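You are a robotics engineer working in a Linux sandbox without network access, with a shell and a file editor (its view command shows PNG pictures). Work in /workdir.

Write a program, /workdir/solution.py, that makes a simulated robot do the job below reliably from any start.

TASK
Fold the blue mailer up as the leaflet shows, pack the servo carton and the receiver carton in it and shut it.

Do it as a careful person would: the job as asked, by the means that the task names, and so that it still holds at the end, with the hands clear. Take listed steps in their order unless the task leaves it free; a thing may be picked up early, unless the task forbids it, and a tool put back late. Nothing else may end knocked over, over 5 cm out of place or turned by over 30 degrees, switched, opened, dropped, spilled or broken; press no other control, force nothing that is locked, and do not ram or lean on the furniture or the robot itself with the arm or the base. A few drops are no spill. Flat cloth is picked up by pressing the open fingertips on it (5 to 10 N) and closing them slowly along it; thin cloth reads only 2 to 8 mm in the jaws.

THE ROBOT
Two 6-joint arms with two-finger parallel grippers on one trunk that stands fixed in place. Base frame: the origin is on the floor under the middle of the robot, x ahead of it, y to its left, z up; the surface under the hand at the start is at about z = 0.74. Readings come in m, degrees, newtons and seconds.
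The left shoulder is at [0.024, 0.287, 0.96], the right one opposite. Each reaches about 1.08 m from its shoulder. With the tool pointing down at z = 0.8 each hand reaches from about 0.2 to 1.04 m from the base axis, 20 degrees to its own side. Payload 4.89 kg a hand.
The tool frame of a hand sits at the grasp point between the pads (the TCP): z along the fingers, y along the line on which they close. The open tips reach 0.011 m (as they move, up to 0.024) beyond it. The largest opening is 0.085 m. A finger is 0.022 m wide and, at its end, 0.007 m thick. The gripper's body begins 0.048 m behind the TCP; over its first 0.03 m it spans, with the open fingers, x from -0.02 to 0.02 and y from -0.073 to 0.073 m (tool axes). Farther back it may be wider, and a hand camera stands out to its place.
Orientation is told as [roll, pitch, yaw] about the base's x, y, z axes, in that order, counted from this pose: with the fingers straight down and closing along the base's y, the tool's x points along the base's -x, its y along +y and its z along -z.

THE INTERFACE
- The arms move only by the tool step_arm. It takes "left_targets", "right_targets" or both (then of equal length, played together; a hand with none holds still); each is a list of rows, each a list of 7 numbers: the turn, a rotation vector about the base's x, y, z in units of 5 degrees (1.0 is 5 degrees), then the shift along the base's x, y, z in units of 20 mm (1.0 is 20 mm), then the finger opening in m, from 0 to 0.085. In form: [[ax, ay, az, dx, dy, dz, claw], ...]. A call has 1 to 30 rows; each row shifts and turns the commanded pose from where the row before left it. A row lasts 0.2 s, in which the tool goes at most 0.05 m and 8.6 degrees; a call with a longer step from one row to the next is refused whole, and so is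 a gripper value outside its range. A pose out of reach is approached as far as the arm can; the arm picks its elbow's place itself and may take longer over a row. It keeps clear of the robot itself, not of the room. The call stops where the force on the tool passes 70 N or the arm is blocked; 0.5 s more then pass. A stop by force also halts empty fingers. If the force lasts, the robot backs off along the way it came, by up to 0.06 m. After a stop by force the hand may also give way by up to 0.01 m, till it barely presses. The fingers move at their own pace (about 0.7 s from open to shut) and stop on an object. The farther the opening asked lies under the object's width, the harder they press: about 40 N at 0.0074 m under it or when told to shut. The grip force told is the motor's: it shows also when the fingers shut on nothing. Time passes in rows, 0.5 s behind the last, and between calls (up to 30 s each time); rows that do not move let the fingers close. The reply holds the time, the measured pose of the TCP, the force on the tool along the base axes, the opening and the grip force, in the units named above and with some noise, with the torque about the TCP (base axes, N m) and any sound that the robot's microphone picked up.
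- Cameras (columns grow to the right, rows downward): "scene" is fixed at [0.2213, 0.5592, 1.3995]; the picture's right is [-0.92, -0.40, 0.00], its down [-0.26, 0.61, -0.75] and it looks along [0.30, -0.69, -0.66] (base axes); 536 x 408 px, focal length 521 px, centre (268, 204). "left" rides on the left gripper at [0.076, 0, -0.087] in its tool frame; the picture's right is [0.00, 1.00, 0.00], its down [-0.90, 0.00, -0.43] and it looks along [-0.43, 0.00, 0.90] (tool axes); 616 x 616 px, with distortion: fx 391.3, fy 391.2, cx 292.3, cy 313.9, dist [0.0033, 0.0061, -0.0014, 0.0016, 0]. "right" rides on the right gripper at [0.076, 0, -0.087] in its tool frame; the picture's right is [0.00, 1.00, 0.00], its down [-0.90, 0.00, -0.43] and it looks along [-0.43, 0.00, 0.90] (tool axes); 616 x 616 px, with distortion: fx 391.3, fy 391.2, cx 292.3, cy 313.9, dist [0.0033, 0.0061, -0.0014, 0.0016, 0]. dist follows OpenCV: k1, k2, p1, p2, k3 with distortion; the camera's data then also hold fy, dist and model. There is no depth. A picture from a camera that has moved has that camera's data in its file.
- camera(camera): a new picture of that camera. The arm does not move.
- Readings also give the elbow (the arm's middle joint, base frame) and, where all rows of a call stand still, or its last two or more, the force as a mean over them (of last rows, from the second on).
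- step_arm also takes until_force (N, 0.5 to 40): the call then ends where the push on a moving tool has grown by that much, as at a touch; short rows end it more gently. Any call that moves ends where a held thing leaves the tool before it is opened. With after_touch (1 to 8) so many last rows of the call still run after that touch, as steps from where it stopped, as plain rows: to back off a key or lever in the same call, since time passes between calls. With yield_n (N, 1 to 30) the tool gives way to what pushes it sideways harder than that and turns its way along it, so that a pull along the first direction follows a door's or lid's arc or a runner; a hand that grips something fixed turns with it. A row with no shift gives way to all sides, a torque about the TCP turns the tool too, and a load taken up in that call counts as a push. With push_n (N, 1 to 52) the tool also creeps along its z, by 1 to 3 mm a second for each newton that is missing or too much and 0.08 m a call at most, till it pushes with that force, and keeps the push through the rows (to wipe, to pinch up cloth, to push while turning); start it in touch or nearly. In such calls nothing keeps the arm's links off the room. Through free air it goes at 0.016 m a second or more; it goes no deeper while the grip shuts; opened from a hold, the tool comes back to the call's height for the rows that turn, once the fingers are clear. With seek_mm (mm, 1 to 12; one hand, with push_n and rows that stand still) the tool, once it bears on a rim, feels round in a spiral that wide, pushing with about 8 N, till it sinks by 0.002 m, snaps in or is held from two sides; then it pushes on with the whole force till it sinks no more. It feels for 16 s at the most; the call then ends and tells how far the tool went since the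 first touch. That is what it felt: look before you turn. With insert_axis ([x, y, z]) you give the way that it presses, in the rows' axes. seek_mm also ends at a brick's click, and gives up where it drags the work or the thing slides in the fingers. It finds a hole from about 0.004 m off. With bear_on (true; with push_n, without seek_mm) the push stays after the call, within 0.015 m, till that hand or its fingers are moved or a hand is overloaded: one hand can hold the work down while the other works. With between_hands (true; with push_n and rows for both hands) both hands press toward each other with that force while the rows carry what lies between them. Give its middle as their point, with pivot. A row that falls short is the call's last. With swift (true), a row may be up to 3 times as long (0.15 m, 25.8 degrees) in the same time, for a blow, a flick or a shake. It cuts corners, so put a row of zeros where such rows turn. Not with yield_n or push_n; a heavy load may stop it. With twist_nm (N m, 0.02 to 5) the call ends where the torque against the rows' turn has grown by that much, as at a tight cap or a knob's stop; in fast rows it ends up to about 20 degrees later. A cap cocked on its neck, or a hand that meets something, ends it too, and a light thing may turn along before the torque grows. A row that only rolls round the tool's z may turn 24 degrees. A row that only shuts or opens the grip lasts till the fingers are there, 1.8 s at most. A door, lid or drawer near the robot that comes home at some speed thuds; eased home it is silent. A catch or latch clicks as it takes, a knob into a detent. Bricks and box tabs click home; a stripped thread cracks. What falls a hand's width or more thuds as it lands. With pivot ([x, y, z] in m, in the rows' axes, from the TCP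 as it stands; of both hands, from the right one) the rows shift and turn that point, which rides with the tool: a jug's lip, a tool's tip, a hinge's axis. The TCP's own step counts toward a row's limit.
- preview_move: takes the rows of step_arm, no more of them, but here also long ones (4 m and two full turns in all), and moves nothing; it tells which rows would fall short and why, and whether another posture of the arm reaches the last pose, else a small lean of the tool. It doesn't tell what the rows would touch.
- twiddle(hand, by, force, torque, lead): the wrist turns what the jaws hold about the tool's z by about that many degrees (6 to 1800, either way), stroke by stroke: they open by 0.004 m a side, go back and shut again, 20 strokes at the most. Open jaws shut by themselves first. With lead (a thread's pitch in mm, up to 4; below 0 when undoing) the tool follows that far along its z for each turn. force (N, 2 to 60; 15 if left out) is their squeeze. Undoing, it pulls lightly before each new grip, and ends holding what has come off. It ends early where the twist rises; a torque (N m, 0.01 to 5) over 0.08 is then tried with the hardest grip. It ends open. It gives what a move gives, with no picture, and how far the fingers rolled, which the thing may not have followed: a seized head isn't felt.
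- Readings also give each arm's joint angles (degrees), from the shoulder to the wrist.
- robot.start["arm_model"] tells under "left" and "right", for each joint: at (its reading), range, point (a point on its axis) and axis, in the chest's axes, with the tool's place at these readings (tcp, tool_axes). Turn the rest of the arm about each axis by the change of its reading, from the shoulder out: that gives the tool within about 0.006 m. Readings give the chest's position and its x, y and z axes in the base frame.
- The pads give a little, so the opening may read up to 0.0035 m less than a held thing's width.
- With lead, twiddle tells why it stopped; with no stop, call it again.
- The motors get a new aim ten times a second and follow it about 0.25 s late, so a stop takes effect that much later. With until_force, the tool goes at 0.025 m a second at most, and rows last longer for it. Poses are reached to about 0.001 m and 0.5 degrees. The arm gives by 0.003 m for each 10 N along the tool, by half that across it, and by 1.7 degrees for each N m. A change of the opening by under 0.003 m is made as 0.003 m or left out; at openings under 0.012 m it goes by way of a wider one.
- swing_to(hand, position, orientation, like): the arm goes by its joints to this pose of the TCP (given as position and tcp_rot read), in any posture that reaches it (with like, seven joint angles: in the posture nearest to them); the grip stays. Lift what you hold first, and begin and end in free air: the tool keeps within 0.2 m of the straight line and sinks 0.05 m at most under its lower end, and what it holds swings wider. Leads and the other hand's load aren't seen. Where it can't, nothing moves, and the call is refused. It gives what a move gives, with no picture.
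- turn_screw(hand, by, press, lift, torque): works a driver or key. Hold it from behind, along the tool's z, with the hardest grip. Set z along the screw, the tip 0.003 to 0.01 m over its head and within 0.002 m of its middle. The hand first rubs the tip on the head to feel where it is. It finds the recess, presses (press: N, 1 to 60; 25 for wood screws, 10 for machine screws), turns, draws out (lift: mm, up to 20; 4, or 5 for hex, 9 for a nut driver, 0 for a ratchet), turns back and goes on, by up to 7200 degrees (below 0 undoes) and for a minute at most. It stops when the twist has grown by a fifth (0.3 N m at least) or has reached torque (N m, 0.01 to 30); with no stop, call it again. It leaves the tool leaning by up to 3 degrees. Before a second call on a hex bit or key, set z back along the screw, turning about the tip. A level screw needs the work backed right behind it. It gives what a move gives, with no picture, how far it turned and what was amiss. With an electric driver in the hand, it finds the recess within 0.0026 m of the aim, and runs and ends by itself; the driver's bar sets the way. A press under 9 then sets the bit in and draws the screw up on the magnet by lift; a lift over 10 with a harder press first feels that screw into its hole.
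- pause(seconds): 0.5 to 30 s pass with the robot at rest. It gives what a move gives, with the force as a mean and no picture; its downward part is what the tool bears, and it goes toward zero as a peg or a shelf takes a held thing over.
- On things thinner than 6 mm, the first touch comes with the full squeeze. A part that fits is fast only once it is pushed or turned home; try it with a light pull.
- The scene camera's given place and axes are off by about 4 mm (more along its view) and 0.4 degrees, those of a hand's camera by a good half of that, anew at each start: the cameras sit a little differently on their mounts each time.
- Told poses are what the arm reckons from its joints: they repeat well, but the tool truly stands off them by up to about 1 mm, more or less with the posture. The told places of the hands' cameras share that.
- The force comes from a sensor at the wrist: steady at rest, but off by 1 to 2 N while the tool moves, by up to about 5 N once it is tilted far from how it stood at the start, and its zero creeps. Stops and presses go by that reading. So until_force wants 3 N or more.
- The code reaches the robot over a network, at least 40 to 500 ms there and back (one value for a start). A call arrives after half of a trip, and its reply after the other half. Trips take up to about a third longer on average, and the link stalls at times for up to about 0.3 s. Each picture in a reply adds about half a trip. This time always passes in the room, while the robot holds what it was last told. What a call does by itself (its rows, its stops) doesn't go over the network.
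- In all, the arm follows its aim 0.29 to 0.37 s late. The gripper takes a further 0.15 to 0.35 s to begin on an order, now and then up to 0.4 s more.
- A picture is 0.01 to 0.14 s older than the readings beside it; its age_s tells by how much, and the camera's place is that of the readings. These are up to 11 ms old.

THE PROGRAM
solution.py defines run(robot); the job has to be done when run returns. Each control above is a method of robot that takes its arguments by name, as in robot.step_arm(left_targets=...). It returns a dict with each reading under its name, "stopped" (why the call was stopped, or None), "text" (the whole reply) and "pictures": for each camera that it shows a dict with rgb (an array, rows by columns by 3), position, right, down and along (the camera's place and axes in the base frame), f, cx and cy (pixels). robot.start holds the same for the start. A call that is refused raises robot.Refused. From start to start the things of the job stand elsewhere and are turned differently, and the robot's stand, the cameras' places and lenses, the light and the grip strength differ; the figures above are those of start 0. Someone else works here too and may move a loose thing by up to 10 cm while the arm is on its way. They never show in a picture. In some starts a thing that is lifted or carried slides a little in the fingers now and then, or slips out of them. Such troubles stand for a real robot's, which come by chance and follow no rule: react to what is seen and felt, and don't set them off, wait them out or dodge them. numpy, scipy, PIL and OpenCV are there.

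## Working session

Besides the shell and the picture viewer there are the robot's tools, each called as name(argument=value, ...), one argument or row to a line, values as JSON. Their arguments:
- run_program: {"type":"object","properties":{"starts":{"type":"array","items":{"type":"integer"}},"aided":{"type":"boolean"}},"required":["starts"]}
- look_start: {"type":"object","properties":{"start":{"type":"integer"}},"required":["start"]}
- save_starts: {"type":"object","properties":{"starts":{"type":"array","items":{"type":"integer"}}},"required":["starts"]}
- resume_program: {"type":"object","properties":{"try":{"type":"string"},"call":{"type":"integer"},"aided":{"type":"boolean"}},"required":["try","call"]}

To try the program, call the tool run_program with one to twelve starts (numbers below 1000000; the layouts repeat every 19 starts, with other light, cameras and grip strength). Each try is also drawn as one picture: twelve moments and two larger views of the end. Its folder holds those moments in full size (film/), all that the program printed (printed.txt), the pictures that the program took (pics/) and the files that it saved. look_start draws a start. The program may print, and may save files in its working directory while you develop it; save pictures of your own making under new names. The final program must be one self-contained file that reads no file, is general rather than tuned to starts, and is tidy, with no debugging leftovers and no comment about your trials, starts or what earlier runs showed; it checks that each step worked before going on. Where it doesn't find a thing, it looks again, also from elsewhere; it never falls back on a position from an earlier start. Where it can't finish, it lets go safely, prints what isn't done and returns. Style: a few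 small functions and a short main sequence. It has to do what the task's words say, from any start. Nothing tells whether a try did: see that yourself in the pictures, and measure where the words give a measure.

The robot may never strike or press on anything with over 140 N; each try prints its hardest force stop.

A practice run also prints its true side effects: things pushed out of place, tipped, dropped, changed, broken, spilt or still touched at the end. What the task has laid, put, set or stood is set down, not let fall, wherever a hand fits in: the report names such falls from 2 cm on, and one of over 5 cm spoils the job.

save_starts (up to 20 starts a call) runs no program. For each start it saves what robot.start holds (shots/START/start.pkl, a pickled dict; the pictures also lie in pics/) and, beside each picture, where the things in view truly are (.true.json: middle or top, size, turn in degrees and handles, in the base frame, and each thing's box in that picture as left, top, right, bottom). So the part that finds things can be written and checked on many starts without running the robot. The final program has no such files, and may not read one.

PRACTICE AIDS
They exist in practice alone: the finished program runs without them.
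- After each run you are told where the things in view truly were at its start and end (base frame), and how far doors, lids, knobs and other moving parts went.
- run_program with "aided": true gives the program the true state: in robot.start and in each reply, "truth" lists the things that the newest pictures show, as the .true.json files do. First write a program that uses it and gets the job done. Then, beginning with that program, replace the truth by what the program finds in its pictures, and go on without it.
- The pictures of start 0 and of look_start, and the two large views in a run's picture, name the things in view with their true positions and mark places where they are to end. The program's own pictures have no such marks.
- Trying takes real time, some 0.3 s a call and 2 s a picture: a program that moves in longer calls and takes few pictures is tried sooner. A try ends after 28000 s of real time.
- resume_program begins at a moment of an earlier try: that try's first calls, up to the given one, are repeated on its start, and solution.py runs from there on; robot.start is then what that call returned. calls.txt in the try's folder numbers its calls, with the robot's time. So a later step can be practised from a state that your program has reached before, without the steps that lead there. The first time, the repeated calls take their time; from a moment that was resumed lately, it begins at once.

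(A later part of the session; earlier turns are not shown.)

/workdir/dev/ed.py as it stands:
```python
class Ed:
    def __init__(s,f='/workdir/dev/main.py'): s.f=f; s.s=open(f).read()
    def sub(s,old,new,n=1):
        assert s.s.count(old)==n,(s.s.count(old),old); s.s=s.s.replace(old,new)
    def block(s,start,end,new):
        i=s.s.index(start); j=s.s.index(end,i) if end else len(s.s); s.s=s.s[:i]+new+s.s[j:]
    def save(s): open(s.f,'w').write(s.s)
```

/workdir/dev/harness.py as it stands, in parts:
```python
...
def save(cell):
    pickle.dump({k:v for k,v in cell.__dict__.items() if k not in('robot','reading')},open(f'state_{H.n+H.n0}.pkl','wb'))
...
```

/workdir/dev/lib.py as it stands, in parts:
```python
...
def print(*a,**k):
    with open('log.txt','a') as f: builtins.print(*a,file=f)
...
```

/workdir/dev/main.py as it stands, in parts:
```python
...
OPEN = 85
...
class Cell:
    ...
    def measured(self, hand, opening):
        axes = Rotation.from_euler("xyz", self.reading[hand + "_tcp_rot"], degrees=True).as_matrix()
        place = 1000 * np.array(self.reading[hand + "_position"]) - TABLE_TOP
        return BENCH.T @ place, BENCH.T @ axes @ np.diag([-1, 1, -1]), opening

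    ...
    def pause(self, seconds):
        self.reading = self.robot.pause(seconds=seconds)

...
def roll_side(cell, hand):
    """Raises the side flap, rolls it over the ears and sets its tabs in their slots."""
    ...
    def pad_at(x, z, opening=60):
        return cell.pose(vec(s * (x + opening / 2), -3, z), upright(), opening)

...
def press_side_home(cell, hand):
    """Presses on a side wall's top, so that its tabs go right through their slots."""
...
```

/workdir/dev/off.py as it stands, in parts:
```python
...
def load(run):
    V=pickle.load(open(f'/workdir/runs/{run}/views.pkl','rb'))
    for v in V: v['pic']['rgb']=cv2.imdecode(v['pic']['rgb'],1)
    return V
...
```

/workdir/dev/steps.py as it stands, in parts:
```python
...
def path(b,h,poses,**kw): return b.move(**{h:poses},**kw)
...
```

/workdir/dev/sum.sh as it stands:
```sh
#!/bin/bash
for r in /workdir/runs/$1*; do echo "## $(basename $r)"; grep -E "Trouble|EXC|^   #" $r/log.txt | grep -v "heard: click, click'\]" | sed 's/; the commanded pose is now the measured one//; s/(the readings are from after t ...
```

run_program(
  starts=[3,6,1,2],
  aided=true,
)

```text
start 3: the program ran to its end; ended at 1041 s after 498 calls; force stops 0; side effects: none; picture: runs/051_start3/film.png
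truly, at the start (base frame, m): blue mailer middle [0.494, 0.077, 0.741], turned 134.0 degrees; servo carton middle [0.555, 0.32, 0.749], turned 166.0 degrees; blue mailer inside top [0.491, 0.074, 0.743], turned 134.0 degrees; receiver carton middle [0.386, -0.308, 0.748], turned -56.0 degrees; blue mailer front wall middle [0.557, 0.138, 0.741], turned to 0.0 degrees (shut 90.0, open 0.0); blue mailer right front ear middle [0.474, 0.223, 0.741], turned to -0.0 degrees (shut 90.0, open 0.0); blue mailer left inner wall middle [0.631, -0.067, 0.741], turned to 0.0 degrees (shut 90.0, open 0.0); blue mailer left front ear middle [0.639, 0.05, 0.741], turned to -0.0 degrees (shut 90.0, open 0.0); blue mailer left wall top middle [0.608, -0.042, 0.741], turned to 0.0 degrees (shut 90.0, open 0.0); blue mailer left back ear middle [0.514, -0.07, 0.741], turned to 0.0 degrees (shut 90.0, open 0.0); blue mailer right outer wall middle [0.404, 0.171, 0.741], turned to -0.0 degrees (shut 90.0, open 0.0); blue mailer left lid wing middle [0.444, -0.124, 0.741], turned to 0.0 degrees (shut 90.0, open 0.0); blue mailer left outer wall middle [0.584, -0.017, 0.741], turned to -0.0 degrees (shut 90.0, open 0.0); leaflet middle [0.885, -0.039, 0.873], turned -98.0 degrees; blue mailer right wall top middle [0.38, 0.196, 0.741], turned to 0.0 degrees (shut 90.0, open 0.0); blue mailer right inner wall middle [0.356, 0.221, 0.741], turned to 0.0 degrees (shut 90.0, open 0.0)
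truly, at the end (base frame, m): blue mailer middle [0.498, 0.005, 0.741], turned -89.0 degrees; blue mailer right wall top middle [0.5, -0.09, 0.804], turned to 91.8 degrees (shut 90.0, open 0.0); blue mailer left wall top middle [0.496, 0.1, 0.805], turned to 90.3 degrees (shut 90.0, open 0.0); blue mailer right outer wall middle [0.5, -0.094, 0.773], turned to 89.6 degrees (shut 90.0, open 0.0); blue mailer left outer wall middle [0.495, 0.103, 0.773], turned to 89.6 degrees (shut 90.0, open 0.0); blue mailer right lid wing middle [0.501, -0.081, 0.779], turned to 91.8 degrees (shut 90.0, open 0.0); blue mailer right inner wall middle [0.5, -0.087, 0.773], turned to 87.5 degrees (shut 90.0, open 0.0); blue mailer left lid wing middle [0.497, 0.091, 0.779], turned to 93.2 degrees (shut 90.0, open 0.0); blue mailer left inner wall middle [0.496, 0.096, 0.773], turned to 89.0 degrees (shut 90.0, open 0.0); blue mailer lid middle [0.498, 0.005, 0.802], turned to 91.0 degrees (shut 90.0, open 0.0); blue mailer tuck flap middle [0.444, 0.003, 0.772], turned to 88.6 degrees (shut 90.0, open 0.0); blue mailer front wall middle [0.441, 0.003, 0.773], turned to 89.2 degrees (shut 90.0, open 0.0); blue mailer back wall middle [0.554, 0.006, 0.773], turned to 91.2 degrees (shut 90.0, open 0.0)
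truly, parts that move: blue mailer front wall turns from 90 (shut) to 0 (open) degrees: 0 at the start, 0 to 152.6 on the way, 89.2 at the end; blue mailer right front ear turns from 90 (shut) to 0 (open) degrees: -0 at the start, -44.2 to 147.5 on the way, 89.5 at the end; blue mailer left inner wall turns from 90 (shut) to 0 (open) degrees: 0 at the start, 0 to 109.8 on the way, 89 at the end; blue mailer left front ear turns from 90 (shut) to 0 (open) degrees: -0 at the start, -44.2 to 150.1 on the way, 89.5 at the end; blue mailer left wall top turns from 90 (shut) to 0 (open) degrees: 0 at the start, 0 to 94 on the way, 90.3 at the end; blue mailer left back ear turns from 90 (shut) to 0 (open) degrees: 0 at the start, -54.6 to 148.8 on the way, 89.5 at the end; blue mailer right outer wall turns from 90 (shut) to 0 (open) degrees: -0 at the start, -0 to 90.4 on the way, 89.6 at the end; blue mailer left lid wing turns from 90 (shut) to 0 (open) degrees: 0 at the start, 0 to 160.1 on the way, 93.2 at the end

start 6: the program ran to its end; ended at 959 s after 485 calls; force stops 1, the hardest at 70 N; side effects: none; picture: runs/051_start6/film.png
truly, at the start (base frame, m): blue mailer middle [0.429, 0.05, 0.741], turned -94.0 degrees; servo carton middle [0.518, 0.378, 0.749], turned -176.0 degrees; blue mailer inside top [0.433, 0.05, 0.743], turned -94.0 degrees; receiver carton middle [0.582, -0.183, 0.748], turned 18.0 degrees; blue mailer right lid wing middle [0.596, -0.072, 0.741], turned to 0.0 degrees (shut 90.0, open 0.0); blue mailer right back ear middle [0.507, -0.076, 0.741], turned to 0.0 degrees (shut 90.0, open 0.0); blue mailer lid middle [0.603, 0.038, 0.741], turned to -0.0 degrees (shut 90.0, open 0.0); blue mailer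 left inner wall middle [0.443, 0.249, 0.741], turned to 0.0 degrees (shut 90.0, open 0.0); blue mailer tuck flap middle [0.686, 0.032, 0.741], turned to -0.0 degrees (shut 90.0, open 0.0); blue mailer right wall top middle [0.418, -0.114, 0.741], turned to 0.0 degrees (shut 90.0, open 0.0); blue mailer left wall top middle [0.441, 0.215, 0.741], turned to 0.0 degrees (shut 90.0, open 0.0); blue mailer right inner wall middle [0.415, -0.149, 0.741], turned to 0.0 degrees (shut 90.0, open 0.0); blue mailer right outer wall middle [0.42, -0.08, 0.741], turned to -0.0 degrees (shut 90.0, open 0.0); blue mailer back wall middle [0.517, 0.044, 0.741], turned to -0.0 degrees (shut 90.0, open 0.0); blue mailer left back ear middle [0.524, 0.164, 0.741], turned to 0.0 degrees (shut 90.0, open 0.0); blue mailer left outer wall middle [0.438, 0.18, 0.741], turned to -0.0 degrees (shut 90.0, open 0.0)
truly, at the end (base frame, m): blue mailer middle [0.432, 0.006, 0.741], turned -88.0 degrees; servo carton middle [0.519, 0.43, 0.749], turned -180.0 degrees; blue mailer inside top [0.436, 0.006, 0.743], turned -88.0 degrees; receiver carton middle [0.704, -0.339, 0.748], turned 0.0 degrees; blue mailer left lid wing middle [0.483, 0.118, 0.86], turned to 0.6 degrees (shut 90.0, open 0.0); blue mailer right inner wall middle [0.438, -0.167, 0.79], turned to 33.7 degrees (shut 90.0, open 0.0); blue mailer right lid wing middle [0.491, -0.103, 0.86], turned to 0.1 degrees (shut 90.0, open 0.0); blue mailer left wall top middle [0.429, 0.101, 0.804], turned to 92.3 degrees (shut 90.0, open 0.0); blue mailer right wall top middle [0.438, -0.157, 0.758], turned to 28.5 degrees (shut 90.0, open 0.0); blue mailer left outer wall middle [0.428, 0.104, 0.773], turned to 89.6 degrees (shut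 90.0, open 0.0); blue mailer left inner wall middle [0.429, 0.097, 0.773], turned to 87.1 degrees (shut 90.0, open 0.0); blue mailer right outer wall middle [0.437, -0.123, 0.749], turned to 12.8 degrees (shut 90.0, open 0.0); blue mailer right front ear middle [0.405, -0.091, 0.771], turned to 88.1 degrees (shut 90.0, open 0.0); blue mailer right back ear middle [0.467, -0.089, 0.771], turned to 86.8 degrees (shut 90.0, open 0.0); blue mailer tuck flap middle [0.485, 0.008, 0.942], turned to 0.6 degrees (shut 90.0, open 0.0); blue mailer lid middle [0.487, 0.008, 0.859], turned to -0.1 degrees (shut 90.0, open 0.0)
truly, parts that move: blue mailer right lid wing turns from 90 (shut) to 0 (open) degrees: 0 at the start, 0 to 0.1 on the way, 0.1 at the end; blue mailer right back ear turns from 90 (shut) to 0 (open) degrees: 0 at the start, -59.8 to 149.2 on the way, 86.8 at the end; blue mailer lid turns from 90 (shut) to 0 (open) degrees: -0 at the start, -0.1 to 6.8 on the way, -0.1 at the end; blue mailer left inner wall turns from 90 (shut) to 0 (open) degrees: 0 at the start, 0 to 109.9 on the way, 87.1 at the end; blue mailer tuck flap turns from 90 (shut) to 0 (open) degrees: -0 at the start, -0 to 1.4 on the way, 0.6 at the end; blue mailer right wall top turns from 90 (shut) to 0 (open) degrees: 0 at the start, 0 to 102.5 on the way, 28.5 at the end; blue mailer left wall top turns from 90 (shut) to 0 (open) degrees: 0 at the start, 0 to 94.5 on the way, 92.3 at the end; blue mailer right inner wall turns from 90 (shut) to 0 (open) degrees: 0 at the start, 0 to 90.4 on the way, 33.7 at the end

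start 1: the program ran to its end; ended at 957 s after 412 calls; force stops 0; side effects: none; picture: runs/051_start1/film.png
truly, at the start (base frame, m): blue mailer middle [0.58, -0.047, 0.741], turned -93.0 degrees; servo carton middle [0.626, 0.366, 0.749], turned -173.0 degrees; blue mailer inside top [0.584, -0.047, 0.743], turned -93.0 degrees; receiver carton middle [0.716, -0.247, 0.748], turned 23.0 degrees; blue mailer right inner wall middle [0.568, -0.245, 0.741], turned to 0.0 degrees (shut 90.0, open 0.0); blue mailer right wall top middle [0.57, -0.211, 0.741], turned to 0.0 degrees (shut 90.0, open 0.0); blue mailer right outer wall middle [0.572, -0.176, 0.741], turned to -0.0 degrees (shut 90.0, open 0.0); blue mailer right back ear middle [0.66, -0.172, 0.741], turned to 0.0 degrees (shut 90.0, open 0.0); blue mailer right front ear middle [0.487, -0.161, 0.741], turned to -0.0 degrees (shut 90.0, open 0.0); blue mailer left inner wall middle [0.592, 0.152, 0.741], turned to 0.0 degrees (shut 90.0, open 0.0); blue mailer right lid wing middle [0.748, -0.167, 0.741], turned to 0.0 degrees (shut 90.0, open 0.0); blue mailer left wall top middle [0.59, 0.118, 0.741], turned to 0.0 degrees (shut 90.0, open 0.0); blue mailer back wall middle [0.668, -0.052, 0.741], turned to -0.0 degrees (shut 90.0, open 0.0); blue mailer left outer wall middle [0.588, 0.083, 0.741], turned to -0.0 degrees (shut 90.0, open 0.0); blue mailer front wall middle [0.493, -0.041, 0.741], turned to 0.0 degrees (shut 90.0, open 0.0); blue mailer left front ear middle [0.501, 0.078, 0.741], turned to -0.0 degrees (shut 90.0, open 0.0)
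truly, at the end (base frame, m): blue mailer middle [0.567, 0.004, 0.741], turned -86.0 degrees; blue mailer left wall top middle [0.561, 0.099, 0.805], turned to 90.0 degrees (shut 90.0, open 0.0); blue mailer right wall top middle [0.573, -0.091, 0.804], turned to 92.3 degrees (shut 90.0, open 0.0); blue mailer left outer wall middle [0.561, 0.103, 0.773], turned to 89.6 degrees (shut 90.0, open 0.0); blue mailer right outer wall middle [0.573, -0.094, 0.773], turned to 89.6 degrees (shut 90.0, open 0.0); blue mailer left lid wing middle [0.562, 0.09, 0.779], turned to 92.7 degrees (shut 90.0, open 0.0); blue mailer right lid wing middle [0.573, -0.082, 0.779], turned to 90.8 degrees (shut 90.0, open 0.0); blue mailer right inner wall middle [0.573, -0.087, 0.773], turned to 87.0 degrees (shut 90.0, open 0.0); blue mailer lid middle [0.567, 0.004, 0.802], turned to 91.2 degrees (shut 90.0, open 0.0); blue mailer front wall middle [0.51, 0.001, 0.773], turned to 89.2 degrees (shut 90.0, open 0.0); blue mailer tuck flap middle [0.513, 0.001, 0.772], turned to 88.4 degrees (shut 90.0, open 0.0); blue mailer back wall middle [0.623, 0.008, 0.773], turned to 91.2 degrees (shut 90.0, open 0.0)
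truly, parts that move: blue mailer right inner wall turns from 90 (shut) to 0 (open) degrees: 0 at the start, 0 to 108.9 on the way, 87 at the end; blue mailer right wall top turns from 90 (shut) to 0 (open) degrees: 0 at the start, 0 to 98.3 on the way, 92.3 at the end; blue mailer right outer wall turns from 90 (shut) to 0 (open) degrees: -0 at the start, -0 to 90.4 on the way, 89.6 at the end; blue mailer right back ear turns from 90 (shut) to 0 (open) degrees: 0 at the start, -61.4 to 147.6 on the way, 89.5 at the end; blue mailer right front ear turns from 90 (shut) to 0 (open) degrees: -0 at the start, -45.3 to 153.6 on the way, 89.5 at the end; blue mailer left inner wall turns from 90 (shut) to 0 (open) degrees: 0 at the start, -0.1 to 109.5 on the way, 89.3 at the end; blue mailer right lid wing turns from 90 (shut) to 0 (open) degrees: 0 at the start, 0 to 157.9 on the way, 90.8 at the end; blue mailer left wall top turns from 90 (shut) to 0 (open) degrees: 0 at the start, 0 to 94 on the way, 90 at the end

start 2: the program ran to its end; ended at 919 s after 417 calls; force stops 1, the hardest at 70 N; side effects: none; picture: runs/051_start2/film.png
truly, at the start (base frame, m): blue mailer middle [0.606, -0.011, 0.741], turned -94.0 degrees; servo carton middle [0.788, 0.265, 0.749], turned -146.0 degrees; blue mailer inside top [0.61, -0.011, 0.743], turned -94.0 degrees; receiver carton middle [0.533, -0.283, 0.748], turned 89.0 degrees; blue mailer right inner wall middle [0.591, -0.209, 0.741], turned to 0.0 degrees (shut 90.0, open 0.0); blue mailer right wall top middle [0.594, -0.175, 0.741], turned to 0.0 degrees (shut 90.0, open 0.0); blue mailer left inner wall middle [0.621, 0.188, 0.741], turned to 0.0 degrees (shut 90.0, open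 0.0); blue mailer right outer wall middle [0.596, -0.141, 0.741], turned to -0.0 degrees (shut 90.0, open 0.0); blue mailer left wall top middle [0.618, 0.154, 0.741], turned to 0.0 degrees (shut 90.0, open 0.0); blue mailer right back ear middle [0.683, -0.137, 0.741], turned to 0.0 degrees (shut 90.0, open 0.0); blue mailer left outer wall middle [0.615, 0.119, 0.741], turned to -0.0 degrees (shut 90.0, open 0.0); blue mailer left front ear middle [0.528, 0.115, 0.741], turned to -0.0 degrees (shut 90.0, open 0.0); blue mailer right front ear middle [0.511, -0.124, 0.741], turned to -0.0 degrees (shut 90.0, open 0.0); blue mailer right lid wing middle [0.772, -0.134, 0.741], turned to 0.0 degrees (shut 90.0, open 0.0); blue mailer left back ear middle [0.701, 0.102, 0.741], turned to 0.0 degrees (shut 90.0, open 0.0); blue mailer back wall middle [0.694, -0.017, 0.741], turned to -0.0 degrees (shut 90.0, open 0.0)
truly, at the end (base frame, m): blue mailer middle [0.572, 0.001, 0.741], turned -87.0 degrees; blue mailer left wall top middle [0.567, 0.097, 0.805], turned to 90.2 degrees (shut 90.0, open 0.0); blue mailer right wall top middle [0.576, -0.094, 0.804], turned to 91.7 degrees (shut 90.0, open 0.0); blue mailer left outer wall middle [0.567, 0.1, 0.773], turned to 89.6 degrees (shut 90.0, open 0.0); blue mailer right outer wall middle [0.576, -0.097, 0.773], turned to 89.6 degrees (shut 90.0, open 0.0); blue mailer left lid wing middle [0.569, 0.087, 0.779], turned to 93.8 degrees (shut 90.0, open 0.0); blue mailer right lid wing middle [0.577, -0.084, 0.779], turned to 92.5 degrees (shut 90.0, open 0.0); blue mailer right inner wall middle [0.576, -0.09, 0.773], turned to 87.7 degrees (shut 90.0, open 0.0); blue mailer lid middle [0.572, 0.001, 0.802],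 turned to 91.0 degrees (shut 90.0, open 0.0); blue mailer front wall middle [0.515, -0.001, 0.773], turned to 89.2 degrees (shut 90.0, open 0.0); blue mailer tuck flap middle [0.518, -0.001, 0.772], turned to 88.6 degrees (shut 90.0, open 0.0); blue mailer back wall middle [0.627, 0.004, 0.773], turned to 91.1 degrees (shut 90.0, open 0.0)
truly, parts that move: blue mailer right inner wall turns from 90 (shut) to 0 (open) degrees: 0 at the start, -0.1 to 108.6 on the way, 87.7 at the end; blue mailer right wall top turns from 90 (shut) to 0 (open) degrees: 0 at the start, -0.1 to 98.7 on the way, 91.7 at the end; blue mailer left inner wall turns from 90 (shut) to 0 (open) degrees: 0 at the start, 0 to 110.4 on the way, 89.1 at the end; blue mailer right outer wall turns from 90 (shut) to 0 (open) degrees: -0 at the start, -0 to 90.4 on the way, 89.6 at the end; blue mailer left wall top turns from 90 (shut) to 0 (open) degrees: 0 at the start, 0 to 94.1 on the way, 90.2 at the end; blue mailer right back ear turns from 90 (shut) to 0 (open) degrees: 0 at the start, -51 to 152.8 on the way, 89.5 at the end; blue mailer left outer wall turns from 90 (shut) to 0 (open) degrees: -0 at the start, -0.2 to 90.4 on the way, 89.6 at the end; blue mailer left front ear turns from 90 (shut) to 0 (open) degrees: -0 at the start, -48.9 to 149.6 on the way, 89.5 at the end
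```

```bash
cd /workdir/dev; PYTHONPATH=. python3 /tmp/e.py && echo ok; bash sum.sh 051 12
```

```text
ok
## 051_start1
   #229 lock_side>roll_side ['stopped in row 2 (left hand): the held thing left the tool']
!! #243 Trouble the side wall does not bear the press in press_side_home
!! #298 Trouble the side wall does not bear the press in press_side_home
END Ri=87 Rt=92 Ro=90 Rbe=90 Rfe=90 Li=89 Rw=91 Lt=90 back=91 Lo=90 front=89 Lfe=90 Lbe=90 lid=91 Lw=93 tuck=88
looks 25 max err 2.5 2.5 0.6
## 051_start2
   #235 lock_side>roll_side ['stopped in row 2 (right hand): the force on the tool passed its limit at 70 N ']
!! #250 Trouble the side wall does not bear the press in press_side_home
END Ri=88 Rt=92 Li=89 Ro=90 Lt=90 Rbe=90 Lo=90 Lfe=90 Rfe=90 Rw=92 Lbe=90 back=91 front=89 Lw=94 lid=91 tuck=89
looks 25 max err 2.4 2.3 0.6
## 051_start3
   #46 carry>carry_carton ['stopped in row 3 (right hand): the held thing left the tool']
!! #46 Trouble stopped in row 3 (right hand): the held thing left the tool in move
!! #258 Trouble the side wall does not bear the press in press_side_home
!! #320 Trouble the side wall does not bear the press in press_side_home
!! #383 Trouble the side wall does not bear the press in press_side_home
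END front=89 Rfe=90 Li=89 Lfe=90 Lt=90 Lbe=90 Ro=90 Lw=93 Lo=90 Rt=92 Ri=88 tuck=89 lid=91 Rbe=90 back=91 Rw=92
looks 27 max err 2.9 2.2 0.7
## 051_start6
   #288 lock_side>roll_side ['stopped in row 2 (left hand): the force on the tool passed its limit at 70 N ']
!! #301 Trouble the side wall does not bear the press in press_side_home
!! #362 Trouble the side wall does not bear the press in press_side_home
!! #420 Trouble the side wall does not bear the press in press_side_home
!! #479 Trouble the side wall does not bear the press in press_side_home
!! #485 Trouble the side wall does not bear the press in attempt
EXC Trouble(Trouble('the side wall does not bear the press')) [('lock_sides', 969), ('fold', 534), ('attempt', 479)]
looks 22 max err 2.6 2.6 0.6
```

```bash
cd /workdir; awk '/done fold_ears/{f=1} f' runs/051_start6/log.txt | sed -E 's/ (front|back|Lfe|Lbe|Rfe|Rbe|Lo|Lt|Li)=[0-9-]+//g' | awk '/ r\(/||/look|!!|stopped/' | cut -c1-150 | head -60
```

```text
#204 t477 look[l] hold_base (-3,426,1) a0.99 cpu0 err(-0.9,-2.5,-0.5) front+2 back-0 |
 #246 pause l(-93.6,1.2,63.6) F(-1.1,-8.3,47.9) o0.0 g10 r(28.7,-4.9,5.8) F(-0.7,-2.0,32.7) o0.0 g10
#252 t560 look[lr] lock_sides (-3,428,2) a0.99 cpu1 err(0.5,-1.3,0.2) front+1 back-1 Lo-0 Lt-12 Li+12 |
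#260 t576 look[r] hold_base (-4,428,2) a0.97 cpu0 err(-0.7,-1.7,-0.0) front+3 back-4 |
 #282 roll_side [l F(0.5,-3.8,34.4)] r(274.2,-2.4,4.5) F(0.7,0.2,0.8) o60.4 g0 Rt=10 Ri=2
 #283 roll_side [l F(0.3,-3.8,34.7)] r(90.3,-2.0,78.8) F(1.6,0.2,1.9) o61.6 g0 Rt=56 Ri=14 Ro=90
 #284 roll_side [l F(0.7,-3.0,35.0)] r(83.8,-2.0,37.0) F(-0.3,-1.1,2.5) o44.4 g0 Rt=98 Ri=36 Ro=88
 #285 roll_side [l F(0.5,-3.2,34.8)] r(86.8,-2.1,26.8) F(-1.7,-1.3,2.7) o30.4 g1 Rt=98 Ri=54 Ro=89
 #286 roll_side [l F(0.5,-3.0,34.5)] r(88.2,-1.7,23.2) F(-2.2,0.3,1.0) o26.0 g1 Rt=98 Ri=61 Ro=89
 #287 roll_side [l F(1.5,-3.4,34.6)] r(88.8,-2.5,26.7) F(-10.4,1.0,0.0) o21.6 g6 Rt=97 Ri=64 Ro=89
   #288 lock_side>roll_side ['stopped in row 2 (left hand): the force on the tool passed its limit at 70 N (the readings are from after the stop); the
 #288 roll_side r(90.4,-2.1,29.8) F(2.9,-1.7,8.6) o18.4 g16 Rt=86 Ri=79 Ro=89
 #289 roll_side l(-30.6,-4.8,4.9) F(-2.8,-2.7,36.5) o0.0 g10 r(90.5,-2.0,29.8) F(-11.9,2.3,2.3) o18.0 g15 Rt=85 Ri=81 Ro=89
 #290 roll_side [l F(-2.4,-2.8,36.6)] r(90.8,-2.0,29.8) F(-11.2,2.2,1.3) o18.0 g15 Rt=84 Ri=82 Ro=89
 #291 roll_side [l F(-1.7,-2.3,36.0)] r(90.9,-2.0,29.8) F(-7.5,0.7,11.0) o17.6 g15 Rt=84 Ri=83 Ro=89
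 #292 roll_side [l F(-1.3,-1.8,35.4)] r(91.2,-2.0,29.8) F(-5.6,-1.6,22.4) o17.6 g14 Rt=84 Ri=83 Ro=89
 #293 roll_side [l F(-1.0,-1.8,35.4)] r(90.9,-1.7,28.0) F(-5.8,-2.6,28.8) o18.0 g16 Rt=84 Ri=84 Ro=89
 #294 roll_side [l F(-1.3,-2.6,36.1)] r(90.9,-2.2,29.3) F(-1.8,-0.7,0.5) o30.8 g1 Rt=77 Ri=80 Ro=88
 #295 press_side_home [l F(-1.2,-2.1,35.8)] r(93.0,-0.2,86.0) F(-0.5,-0.1,0.1) o30.4 g0 Rt=56 Ri=49
 #296 press_side_home [l F(-1.8,-2.4,36.0)] r(94.0,-0.4,73.0) F(3.3,-1.7,4.1) o16.8 g20 Rt=64 Ri=42
 #297 press_side_home [l F(-1.7,-2.1,35.8)] r(94.5,-0.0,61.2) F(5.2,-1.8,5.9) o16.8 g19 Rt=84 Ri=37 Ro=39
 #298 press [l F(-1.7,-1.8,35.3)] r(94.7,-0.1,60.8) F(8.6,-5.1,19.4) o16.8 g19 Rt=85 Ri=37 Ro=38
 #299 press [l F(-1.7,-1.1,35.1)] r(94.5,-0.0,60.7) F(9.6,-8.4,34.3) o16.8 g19 Rt=85 Ri=37 Ro=39
 #300 press [l F(-1.6,-0.6,34.6)] r(94.4,0.0,60.6) F(9.2,-9.6,49.0) o16.8 g20 Rt=85 Ri=37 Ro=39
 #301 press [l F(-1.6,-0.3,34.6)] r(94.4,0.2,60.5) F(10.0,-10.7,54.1) o16.8 g20 Rt=85 Ri=37 Ro=39
!! #301 Trouble the side wall does not bear the press in press_side_home
#309 t660 look[lr] lock_sides (-6,431,2) a0.98 cpu1 err(1.2,-1.2,0.3) front+1 back-1 Ro+2 Rt-5 Ri+16 | Rt=56 Ri=49 Ro=39
#316 t674 look[r] hold_base (-7,431,2) a0.97 cpu0 err(-0.4,-1.1,-0.3) front+1 back-4 |
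 #344 roll_side [l F(0.6,-4.3,33.8)] r(272.8,-4.4,2.6) F(-0.0,-0.8,1.3) o60.4 g0 Rt=30 Ri=34
 #345 roll_side [l F(0.6,-4.4,34.0)] r(88.6,-4.6,75.4) F(0.1,-0.3,0.5) o60.4 g0 Ri=34 Ro=11
 #346 roll_side [l F(0.4,-4.4,33.6)] r(82.8,-4.4,34.0) F(-0.4,-0.5,0.9) o44.0 g0 Rt=30 Ri=34 Ro=11
 #347 roll_side [l F(0.5,-4.2,33.7)] r(85.5,-4.2,23.9) F(0.1,-0.8,1.5) o30.0 g0 Rt=30 Ri=34 Ro=11
 #348 roll_side [l F(0.6,-3.9,34.1)] r(87.1,-4.6,21.0) F(-0.1,-0.6,1.0) o24.8 g0 Rt=30 Ri=34 Ro=11
 #349 roll_side [l F(0.4,-3.8,33.3)] r(90.7,-4.4,25.4) F(-0.2,-0.2,0.2) o18.0 g0 Rt=30 Ri=34 Ro=11
 #350 roll_side [l F(0.4,-4.0,34.0)] r(93.4,-4.2,31.0) F(0.1,-1.2,0.9) o8.0 g0 Rt=30 Ri=34 Ro=11
 #351 roll_side [l F(0.8,-3.9,33.5)] r(93.5,-4.5,31.3) F(0.3,-0.4,0.8) o3.2 g15 Rt=30 Ri=34 Ro=11
 #352 roll_side [l F(0.6,-3.5,33.3)] r(93.6,-4.2,30.9) F(0.7,-1.2,10.2) o3.2 g15 Rt=30 Ri=34 Ro=11
 #353 roll_side [l F(1.6,-0.8,32.9)] r(93.3,-4.2,30.8) F(1.5,-4.0,20.5) o3.2 g16 Rt=30 Ri=34 Ro=11
 #354 roll_side [l F(1.2,0.1,32.9)] r(93.0,-4.1,30.6) F(2.4,-6.5,31.2) o3.2 g15 Rt=30 Ri=34 Ro=11
 #355 roll_side [l F(1.0,-1.6,34.1)] r(93.7,-4.5,31.7) F(0.2,-0.6,0.5) o30.0 g0 Rt=30 Ri=34 Ro=11
 #356 press_side_home [l F(1.1,-1.1,33.2)] r(92.1,-1.7,89.1) F(0.4,-0.7,0.4) o30.0 g0 Ri=34 Ro=11
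 #357 press_side_home [l F(1.3,-1.4,33.9)] r(92.4,-1.6,75.5) F(0.1,-0.6,0.7) o0.0 g16 Ri=34 Ro=11
 #358 press_side_home [l F(1.2,-1.5,33.5)] r(91.9,-1.2,62.0) F(0.3,-0.6,1.2) o0.0 g16 Ri=34 Ro=11
 #359 press [l F(1.2,-1.5,34.1)] r(92.0,-1.4,56.2) F(-0.2,-1.3,0.6) o0.0 g16 Ri=34 Ro=11
 #360 press [l F(1.0,-0.9,33.8)] r(92.9,-0.9,51.4) F(-0.1,-0.6,4.1) o0.0 g16 Ri=34 Ro=11
 #361 press [l F(1.6,1.0,34.2)] r(92.3,-0.0,50.3) F(0.7,0.5,14.4) o0.0 g16 Ri=34 Ro=11
 #362 press [l F(2.0,3.1,33.5)] r(91.6,0.8,49.3) F(0.6,-0.0,28.1) o0.0 g16 Ri=34 Ro=11
!! #362 Trouble the side wall does not bear the press in press_side_home
#368 t760 look[lr] lock_sides (-3,431,2) a0.98 cpu1 err(2.5,-2.3,0.2) front+6 back-1 Ro+4 Rt-24 Ri+127 | Rt=30 Ri=34 Ro=12
#375 t775 look[r] hold_base (-4,431,1) a0.97 cpu0 err(1.7,-1.9,-0.4) front+8 back-4 |
 #402 roll_side [l F(1.3,-3.3,34.3)] r(273.8,-3.9,3.5) F(0.2,-0.9,0.7) o60.4 g0 Rt=28 Ri=34
 #403 roll_side [l F(1.4,-2.9,34.1)] r(89.4,-4.0,76.5) F(-0.3,-1.0,0.7) o60.4 g0 Ri=34 Ro=11
 #404 roll_side [l F(1.0,-2.7,34.2)] r(83.3,-4.2,34.8) F(-0.3,-0.8,1.0) o44.0 g0 Rt=28 Ri=34 Ro=11
 #405 roll_side [l F(1.1,-2.7,33.8)] r(86.7,-3.9,24.8) F(0.4,-0.5,0.4) o30.0 g0 Rt=28 Ri=34 Ro=11
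 #406 roll_side [l F(1.2,-2.7,33.4)] r(88.0,-4.1,21.6) F(0.6,-0.9,0.0) o24.8 g0 Rt=28 Ri=34 Ro=11
 #407 roll_side [l F(1.4,-2.7,33.5)] r(91.4,-3.8,26.6) F(-0.4,-0.3,-0.2) o18.0 g0 Rt=28 Ri=34 Ro=11
 #408 roll_side [l F(1.2,-2.5,33.8)] r(94.7,-4.1,32.0) F(0.6,-0.5,-0.1) o8.0 g0 Rt=28 Ri=34 Ro=11
 #409 roll_side [l F(1.0,-2.6,34.0)] r(93.6,-4.4,31.4) F(-3.1,-1.7,0.1) o3.6 g15 Rt=28 Ri=34 Ro=11
 #410 roll_side [l F(1.4,-1.8,33.7)] r(93.1,-4.3,31.2) F(-2.0,-3.7,10.1) o3.6 g15 Rt=28 Ri=34 Ro=11
 #411 roll_side [l F(1.6,-1.3,33.1)] r(93.1,-4.3,31.1) F(-2.0,-4.3,20.2) o3.6 g16 Rt=28 Ri=34 Ro=11
```

```bash
cd /workdir; cat > dev/rs.py <<'EOF'
import re,sys,glob
for f in sorted(sum((glob.glob(f'/workdir/runs/{p}*/log.txt') for p in sys.argv[1:]),[])):
    out=None
    for l in open(f):
        if ' roll_side ' in l and l.startswith(' #'):
            m=re.search(r' ([lr])\(([-\d.]+),([-\d.]+),([-\d.]+)\) F\(([-\d.]+),([-\d.]+),([-\d.]+)\) o([\d.]+) g(\d+)',[x for x in [l]][0])
            ms=[x for x in re.finditer(r' ([lr])\(([-\d.]+),([-\d.]+),([-\d.]+)\) F\(([-\d.]+),([-\d.]+),([-\d.]+)\) o([\d.]+) g(\d+)',l) if abs(float(x[2]))>60]
            if not ms: continue
            m=ms[0]; h=m[1].upper(); s=1 if h=='R' else -1
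            if abs(float(m[2]))>200:
                if out: print(out)
                out=f.split('/')[-2][4:]+' '+h+':'; continue
            if float(m[8])>31 or out is None: continue
            a=dict(re.findall(h+r'([ti])=(-?\d+)',l))
            out+=f" x{s*float(m[2]):.0f}z{float(m[4]):.0f} o{float(m[8]):.0f} g{m[9]} F{s*float(m[5]):.0f} {a.get('t')}/{a.get('i')} |"
        elif out and 'roll_side' in l: out+=' C'*('click' in l)+' S70'*('limit' in l)+' LEFT'*('left the' in l)
    if out: print(out)
EOF
python3 dev/rs.py 050 051 | cut -c1-290 | head -20
```

```text
start0 L: x86z25 o31 g1 F-1 91/61 | x88z22 o25 g2 F1 92/68 | LEFT x92z27 o19 g2 F1 78/88 | x92z26 o18 g1 F0 80/88 | x96z28 o9 g12 F3 70/110 | x96z28 o9 g35 F2 70/110 | x96z28 o9 g34 F4 70/110 | x96z28 o9 g35 F5 70/110 | x96z28 o9 g35 F6 70/110 | x96z28 o9 g35 F8 71/109 | x96z29 o30 g0 F-0 
start0 R: x86z24 o30 g1 F-2 98/54 | x87z22 o25 g1 F-2 98/60 | x90z23 o20 g7 F-5 87/79 | x95z28 o9 g7 F2 70/110 | x95z28 o9 g7 F2 70/110 | x95z28 o9 g7 F3 70/110 | x95z27 o9 g40 F1 77/103 | x94z27 o9 g39 F4 77/103 | x95z27 o9 g40 F3 78/103 | x94z28 o30 g0 F-0 78/101 |
start3 L: x90z24 o30 g0 F1 12/3 | x92z22 o25 g0 F1 12/3 | x95z27 o18 g0 F0 12/3 | x99z32 o8 g0 F0 12/3 | x97z32 o3 g33 F-2 12/3 | x97z31 o3 g33 F-2 12/3 | x97z31 o3 g33 F-1 12/3 | x97z31 o3 g32 F-0 12/3 | x97z32 o30 g0 F1 12/3 |
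start3 L: x90z25 o30 g1 F-1 90/68 | x91z22 o25 g1 F-1 91/73 | x93z26 o19 g4 F-8 82/86 | x98z31 o10 g7 F-5 69/109 | x98z31 o9 g33 F-4 70/110 | x98z31 o9 g33 F-1 70/110 | x98z31 o9 g33 F-0 70/110 | x98z31 o9 g33 F2 71/109 | x98z32 o30 g0 F0 72/108 |
start3 R: x87z28 o30 g1 F-3 98/53 | x89z25 o25 g1 F-3 98/60 | x90z28 o21 g10 F-10 96/66 | x95z34 o13 g19 F-4 72/101 | x96z35 o9 g24 F1 70/111 | x96z35 o9 g25 F0 70/110 | x96z34 o9 g24 F1 70/110 | C x96z33 o10 g25 F2 80/100 | x96z34 o30 g0 F-1 80/99 |
start1 L: x86z25 o30 g1 F-0 92/62 | x88z22 o25 g1 F-0 93/67 | LEFT x92z27 o18 g0 F0 72/102 | x92z26 o18 g0 F1 72/102 | x95z30 o10 g13 F-2 71/110 | x95z30 o10 g13 F-2 71/110 | x95z30 o10 g13 F-0 71/109 | x95z29 o10 g13 F1 76/104 | C x95z26 o10 g33 F2 80/100 | x95z26 o30 g0 F1 80/99 |
start1 R: x86z24 o30 g0 F-2 98/55 | x88z21 o25 g1 F-2 98/62 | x91z24 o18 g6 F-2 80/89 | x95z29 o10 g9 F0 70/109 | x95z29 o9 g29 F1 72/108 | x95z29 o9 g29 F2 72/108 | x95z29 o9 g28 F2 72/108 | x95z29 o9 g28 F3 73/107 | C x95z29 o10 g29 F4 81/100 | x95z29 o30 g0 F-0 81/98 |
start2 L: x89z24 o30 g1 F-2 86/72 | x91z22 o25 g1 F-1 87/77 | S70 x92z23 o19 g2 F-2 82/86 | x92z25 o19 g2 F-0 82/85 | x95z30 o11 g8 F1 70/108 | x96z30 o9 g24 F2 70/110 | x96z30 o9 g25 F4 70/110 | x96z30 o9 g24 F5 70/110 | x96z30 o9 g24 F7 70/110 | C x96z28 o10 g25 F5 80/100 | x96z29 o30 g0
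start2 R: x87z24 o31 g0 F-2 99/54 | x88z21 o25 g2 F-1 99/61 | x92z22 o20 g7 F-1 84/83 | x96z29 o12 g11 F1 70/107 | x96z28 o9 g29 F3 72/109 | x96z28 o9 g29 F3 72/108 | x96z28 o9 g29 F4 72/108 | x96z28 o9 g29 F5 72/108 | x96z29 o30 g0 F-0 76/103 |
start3 L: x89z26 o30 g1 F-1 90/66 | x91z23 o25 g0 F-0 91/72 | x92z26 o19 g3 F-6 84/82 | x96z30 o9 g4 F-5 70/110 | x96z30 o9 g37 F-5 70/110 | x96z30 o9 g37 F-4 70/110 | x96z30 o9 g37 F-2 70/110 | x96z30 o9 g36 F-1 70/110 | x96z31 o30 g0 F-0 71/108 |
start3 R: x92z27 o30 g0 F-1 10/None | x93z24 o25 g0 F-1 10/None | x97z29 o18 g0 F-2 10/None | x100z33 o8 g0 F-1 10/None | x99z33 o3 g33 F-4 10/None | x99z33 o3 g34 F-3 10/None | x98z33 o3 g34 F-3 10/None | x98z32 o3 g34 F-3 10/None | x98z30 o3 g34 F-5 10/None | x97z32 o30 g0 F-0 10/None |
start3 R: x91z28 o30 g1 F-3 98/57 | x92z26 o25 g3 F-6 98/63 | x93z28 o21 g10 F-15 95/67 | x98z31 o9 g7 F-7 70/110 | x99z31 o10 g6 F-7 70/110 | x99z31 o10 g6 F-5 70/110 | C x99z29 o10 g37 F-5 80/100 | x99z30 o30 g0 F-2 80/99 |
start6 L: x88z26 o30 g1 F-3 94/61 | x90z23 o25 g1 F-3 94/67 | x91z26 o20 g5 F-10 93/70 | x95z30 o13 g10 F-7 72/102 | x97z31 o9 g18 F-4 70/110 | x96z31 o9 g18 F0 70/110 | x97z30 o9 g18 F2 71/109 | C x96z29 o10 g18 F2 82/99 | x97z30 o30 g0 F-1 81/98 |
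start6 R: x87z27 o30 g1 F-2 98/54 | x88z23 o26 g1 F-2 98/61 | x89z27 o22 g6 F-10 97/64 | S70 x90z30 o18 g16 F3 86/79 | x90z30 o18 g15 F-12 85/81 | x91z30 o18 g15 F-11 84/82 | x91z30 o18 g15 F-8 84/83 | x91z30 o18 g14 F-6 84/83 | x91z28 o18 g16 F-6 84/84 | x91z29 o31 g1 F-2 77/80 |
start6 R: x86z24 o30 g0 F0 30/34 | x87z21 o25 g0 F-0 30/34 | x91z25 o18 g0 F-0 30/34 | x93z31 o8 g0 F0 30/34 | x94z31 o3 g15 F0 30/34 | x94z31 o3 g15 F1 30/34 | x93z31 o3 g16 F2 30/34 | x93z31 o3 g15 F2 30/34 | x94z32 o30 g0 F0 30/34 |
start6 R: x87z25 o30 g0 F0 28/34 | x88z22 o25 g0 F1 28/34 | x91z27 o18 g0 F-0 28/34 | x95z32 o8 g0 F1 28/34 | x94z31 o4 g15 F-3 28/34 | x93z31 o4 g15 F-2 28/34 | x93z31 o4 g16 F-2 28/34 | x93z31 o4 g16 F-1 28/34 | x93z32 o30 g0 F-0 28/34 |
start6 R: x88z25 o30 g0 F0 28/34 | x90z23 o25 g0 F0 28/34 | x93z27 o18 g0 F0 28/34 | x96z32 o8 g0 F0 28/34 | x95z32 o4 g16 F-3 28/34 | x94z32 o4 g16 F-2 28/34 | x94z31 o4 g15 F-3 28/34 | x94z29 o4 g16 F-3 28/34 | x94z26 o4 g16 F-3 28/34 | x94z27 o30 g0 F0 28/34 |
```

```bash
cd /workdir; sed -n '276,283p' runs/051_start6/calls.txt; cat > dev/exp.py <<'EOF'
import pickle,harness,main as M
from main import *
def setup(run,frame,held,hand):
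    def f(cell):
        cell.__dict__.update(pickle.load(open(f'/workdir/runs/{run}/state_{frame}.pkl','rb')))
        cell.aim=pickle.load(open(f'/workdir/runs/{run}/state_{held}.pkl','rb'))['aim']
        cell.pause(0.5); cell.aim[hand]=cell.measured(hand,OPEN)
    return f
EOF
cd dev; PYTHONPATH=. python3 - <<'EOF'
from ed import Ed
e=Ed()
e.sub("for pose in (pad_at(72, 24, 30), pad_at(76, 21, 25), pad_at(83, 26, 18), pad_at(91, 31, 8)):","for pose in (pad_at(70, 20, 32), pad_at(75, 13, 26), pad_at(83, 14, 18), pad_at(91, 19, 8)):")
e.save()
EOF
cat > /workdir/solution.py <<'EOF'
import sys; sys.path.insert(0,'/workdir/dev')
import harness, exp, main as M
def run(robot):
    harness.run(robot,verbose=('press_side_home','roll_side'),steps=[exp.setup('051_start6',252,260,'right'),lambda c:M.roll_side(c,'right'),lambda c:M.press_side_home(c,'right')])
EOF
```

```text
276 599.9 s step_arm
277 601.0 s step_arm
278 602.1 s step_arm
279 606.0 s step_arm
280 608.6 s pause
281 611.0 s step_arm
282 613.0 s step_arm
283 619.6 s step_arm
```

resume_program(
  try="051_start6",
  call=281,
  aided=true,
)

```text
start 6: the program ran to its end; ended at 650 s after 22 calls; force stops 1, the hardest at 70 N; side effects: spares box is still touched; spares box front is still touched; picture: runs/052_start6/film.png
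truly, at the start (base frame, m): blue mailer middle [0.429, 0.05, 0.741], turned -94.0 degrees; servo carton middle [0.518, 0.378, 0.749], turned -176.0 degrees; blue mailer inside top [0.433, 0.05, 0.743], turned -94.0 degrees; receiver carton middle [0.582, -0.183, 0.748], turned 18.0 degrees; blue mailer right lid wing middle [0.596, -0.072, 0.741], turned to 0.0 degrees (shut 90.0, open 0.0); blue mailer right back ear middle [0.507, -0.076, 0.741], turned to 0.0 degrees (shut 90.0, open 0.0); blue mailer lid middle [0.603, 0.038, 0.741], turned to -0.0 degrees (shut 90.0, open 0.0); blue mailer left inner wall middle [0.443, 0.249, 0.741], turned to 0.0 degrees (shut 90.0, open 0.0); blue mailer tuck flap middle [0.686, 0.032, 0.741], turned to -0.0 degrees (shut 90.0, open 0.0); blue mailer right wall top middle [0.418, -0.114, 0.741], turned to 0.0 degrees (shut 90.0, open 0.0); blue mailer left wall top middle [0.441, 0.215, 0.741], turned to 0.0 degrees (shut 90.0, open 0.0); blue mailer right inner wall middle [0.415, -0.149, 0.741], turned to 0.0 degrees (shut 90.0, open 0.0); blue mailer right outer wall middle [0.42, -0.08, 0.741], turned to -0.0 degrees (shut 90.0, open 0.0); blue mailer back wall middle [0.517, 0.044, 0.741], turned to -0.0 degrees (shut 90.0, open 0.0); blue mailer left back ear middle [0.524, 0.164, 0.741], turned to 0.0 degrees (shut 90.0, open 0.0); blue mailer left outer wall middle [0.438, 0.18, 0.741], turned to -0.0 degrees (shut 90.0, open 0.0)
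truly, at the end (base frame, m): blue mailer middle [0.431, 0.001, 0.741], turned -89.0 degrees; servo carton middle [0.519, 0.43, 0.749], turned -180.0 degrees; blue mailer inside top [0.435, 0.001, 0.743], turned -89.0 degrees; receiver carton middle [0.704, -0.339, 0.748], turned 0.0 degrees; blue mailer right wall top middle [0.434, -0.094, 0.804], turned to 93.3 degrees (shut 90.0, open 0.0); blue mailer left inner wall middle [0.429, 0.093, 0.773], turned to 86.3 degrees (shut 90.0, open 0.0); blue mailer left outer wall middle [0.429, 0.1, 0.773], turned to 89.6 degrees (shut 90.0, open 0.0); blue mailer left front ear middle [0.397, 0.096, 0.772], turned to 89.5 degrees (shut 90.0, open 0.0); blue mailer front wall middle [0.374, 0.0, 0.773], turned to 89.1 degrees (shut 90.0, open 0.0); blue mailer right lid wing middle [0.492, -0.107, 0.86], turned to 0.1 degrees (shut 90.0, open 0.0); blue mailer left wall top middle [0.429, 0.097, 0.804], turned to 93.1 degrees (shut 90.0, open 0.0); blue mailer left back ear middle [0.461, 0.097, 0.772], turned to 89.5 degrees (shut 90.0, open 0.0); blue mailer right inner wall middle [0.434, -0.09, 0.773], turned to 86.1 degrees (shut 90.0, open 0.0); blue mailer right outer wall middle [0.434, -0.097, 0.773], turned to 89.6 degrees (shut 90.0, open 0.0); blue mailer back wall middle [0.488, 0.003, 0.773], turned to 89.3 degrees (shut 90.0, open 0.0); blue mailer right front ear middle [0.402, -0.095, 0.772], turned to 89.5 degrees (shut 90.0, open 0.0)
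truly, parts that move: blue mailer right lid wing turns from 90 (shut) to 0 (open) degrees: 0 at the start, 0 to 0.1 on the way, 0.1 at the end; blue mailer right back ear turns from 90 (shut) to 0 (open) degrees: 0 at the start, -59.8 to 149.2 on the way, 89.8 at the end; blue mailer lid turns from 90 (shut) to 0 (open) degrees: -0 at the start, -0.1 to 6.8 on the way, 0.7 at the end; blue mailer left inner wall turns from 90 (shut) to 0 (open) degrees: 0 at the start, 0 to 109.9 on the way, 86.3 at the end; blue mailer tuck flap turns from 90 (shut) to 0 (open) degrees: -0 at the start, -0 to 1.4 on the way, 0.9 at the end; blue mailer right wall top turns from 90 (shut) to 0 (open) degrees: 0 at the start, 0 to 98.3 on the way, 93.3 at the end; blue mailer left wall top turns from 90 (shut) to 0 (open) degrees: 0 at the start, 0 to 94.5 on the way, 93.1 at the end; blue mailer right inner wall turns from 90 (shut) to 0 (open) degrees: 0 at the start, 0 to 109.8 on the way, 86.1 at the end
```

```bash
cd /workdir; python3 dev/rs.py 052 | cut -c1-400; cut -c1-170 runs/052_start6/log.txt | sed -E 's/ (front|back|Lfe|Lbe|Rfe|Rbe|Lo|Lt|Li)=[0-9-]+//g' | tail -22
```

```text
start6 R: x87z15 o27 g2 F-5 98/63 | S70 x89z15 o24 g10 F3 91/72 | x89z15 o24 g12 F-4 91/73 | x94z17 o14 g10 F3 70/105 | x96z17 o10 g16 F6 70/110 | x96z17 o10 g16 F9 70/110 | x96z17 o10 g16 F11 72/108 | C x96z15 o10 g17 F11 80/100 | x96z16 o30 g0 F-1 80/99 |
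 #5 roll_side [l F(0.8,-3.1,34.6)] r(86.2,-3.6,20.4) F(-1.3,-1.0,1.6) o32.8 g1 Ri=56 Rt=98 Ro=89
 #6 roll_side [l F(0.6,-3.3,34.6)] r(87.2,-3.1,14.6) F(-5.0,-0.1,4.6) o27.2 g2 Ri=63 Rt=98 Ro=89
   #7 roll_side ['stopped in row 2 (left hand): the force on the tool passed its limit at 70 N (the readings are from after the stop); the commanded pose is now the measu
 #7 roll_side [l F(-1.0,-0.9,3.7)] r(89.0,-2.1,15.1) F(2.7,-0.0,2.0) o24.0 g10 Ri=72 Rt=91 Ro=89
 #8 roll_side l(-30.5,-4.3,5.0) F(-2.5,-0.5,36.3) o0.0 g10 r(89.1,-2.1,15.1) F(-4.1,3.3,4.3) o24.0 g12 Ri=73 Rt=91 Ro=89 
 #9 roll_side [l F(-1.9,-1.4,36.7)] r(94.4,-3.3,17.0) F(2.8,3.3,-3.7) o13.6 g10 Ri=105 Rt=70 Ro=90
 #10 roll_side [l F(-2.4,-1.1,36.9)] r(96.4,-3.5,17.2) F(5.6,1.3,-3.5) o9.6 g16 Ri=110 Rt=70 Ro=90
 #11 roll_side [l F(-2.5,-0.8,36.5)] r(96.4,-3.5,17.2) F(9.3,-0.6,7.2) o9.6 g16 Ri=110 Rt=70 Ro=90
 #12 roll_side [l F(-2.7,-0.3,36.4)] r(96.3,-3.4,17.0) F(10.7,-3.5,18.4) o9.6 g16 Ri=108 Rt=72 Ro=90
   #13 roll_side ['heard: click, click']
 #13 roll_side [l F(-2.3,0.1,36.0)] r(96.0,-3.2,15.1) F(10.9,-3.6,23.7) o9.6 g17 Ri=100 Rt=80 Ro=90
 #14 roll_side [l F(-2.5,-0.9,36.5)] r(96.0,-3.6,16.1) F(-0.6,-0.8,0.4) o29.6 g0 Ri=99 Rt=80 Ro=90
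== #14 t638 real19 done 
 #15 press_side_home [l F(-2.0,-0.6,36.7)] r(92.2,-1.4,88.4) F(0.3,-1.0,0.2) o29.6 g0 Ri=99 Rt=80 Ro=90
 #16 press_side_home [l F(-2.1,-0.9,36.7)] r(92.6,-1.4,74.7) F(-0.2,-0.8,0.3) o0.0 g16 Ri=99 Rt=80 Ro=90
 #17 press_side_home [l F(-1.9,-0.4,36.4)] r(91.8,-0.7,66.2) F(-0.3,-1.5,10.6) o0.0 g16 Ri=99 Rt=80 Ro=90
 #18 press [l F(-2.2,0.1,36.0)] r(91.4,-0.9,64.6) F(-0.8,-5.2,23.0) o0.0 g16 Ri=86 Rt=94 Ro=90
 #19 press [l F(-1.7,0.9,35.9)] r(91.3,-0.9,64.4) F(0.4,-8.0,37.9) o0.0 g16 Ri=86 Rt=94 Ro=90
 #20 press [l F(-2.0,1.2,35.2)] r(91.2,-0.8,64.3) F(1.5,-10.0,48.5) o0.0 g16 Ri=86 Rt=94 Ro=90
 #21 pause l(-30.1,-4.6,5.0) F(-1.8,1.0,35.7) o0.0 g10 r(91.2,-0.8,64.3) F(1.4,-9.9,48.5) o0.0 g16 Ri=86 Rt=94 Ro=90
 #22 press_side_home [l F(-1.8,-0.6,36.2)] r(92.6,-1.6,85.0) F(0.1,-0.8,0.1) o0.0 g16 Ri=86 Rt=93 Ro=90
== #22 t650 real26 done 
```

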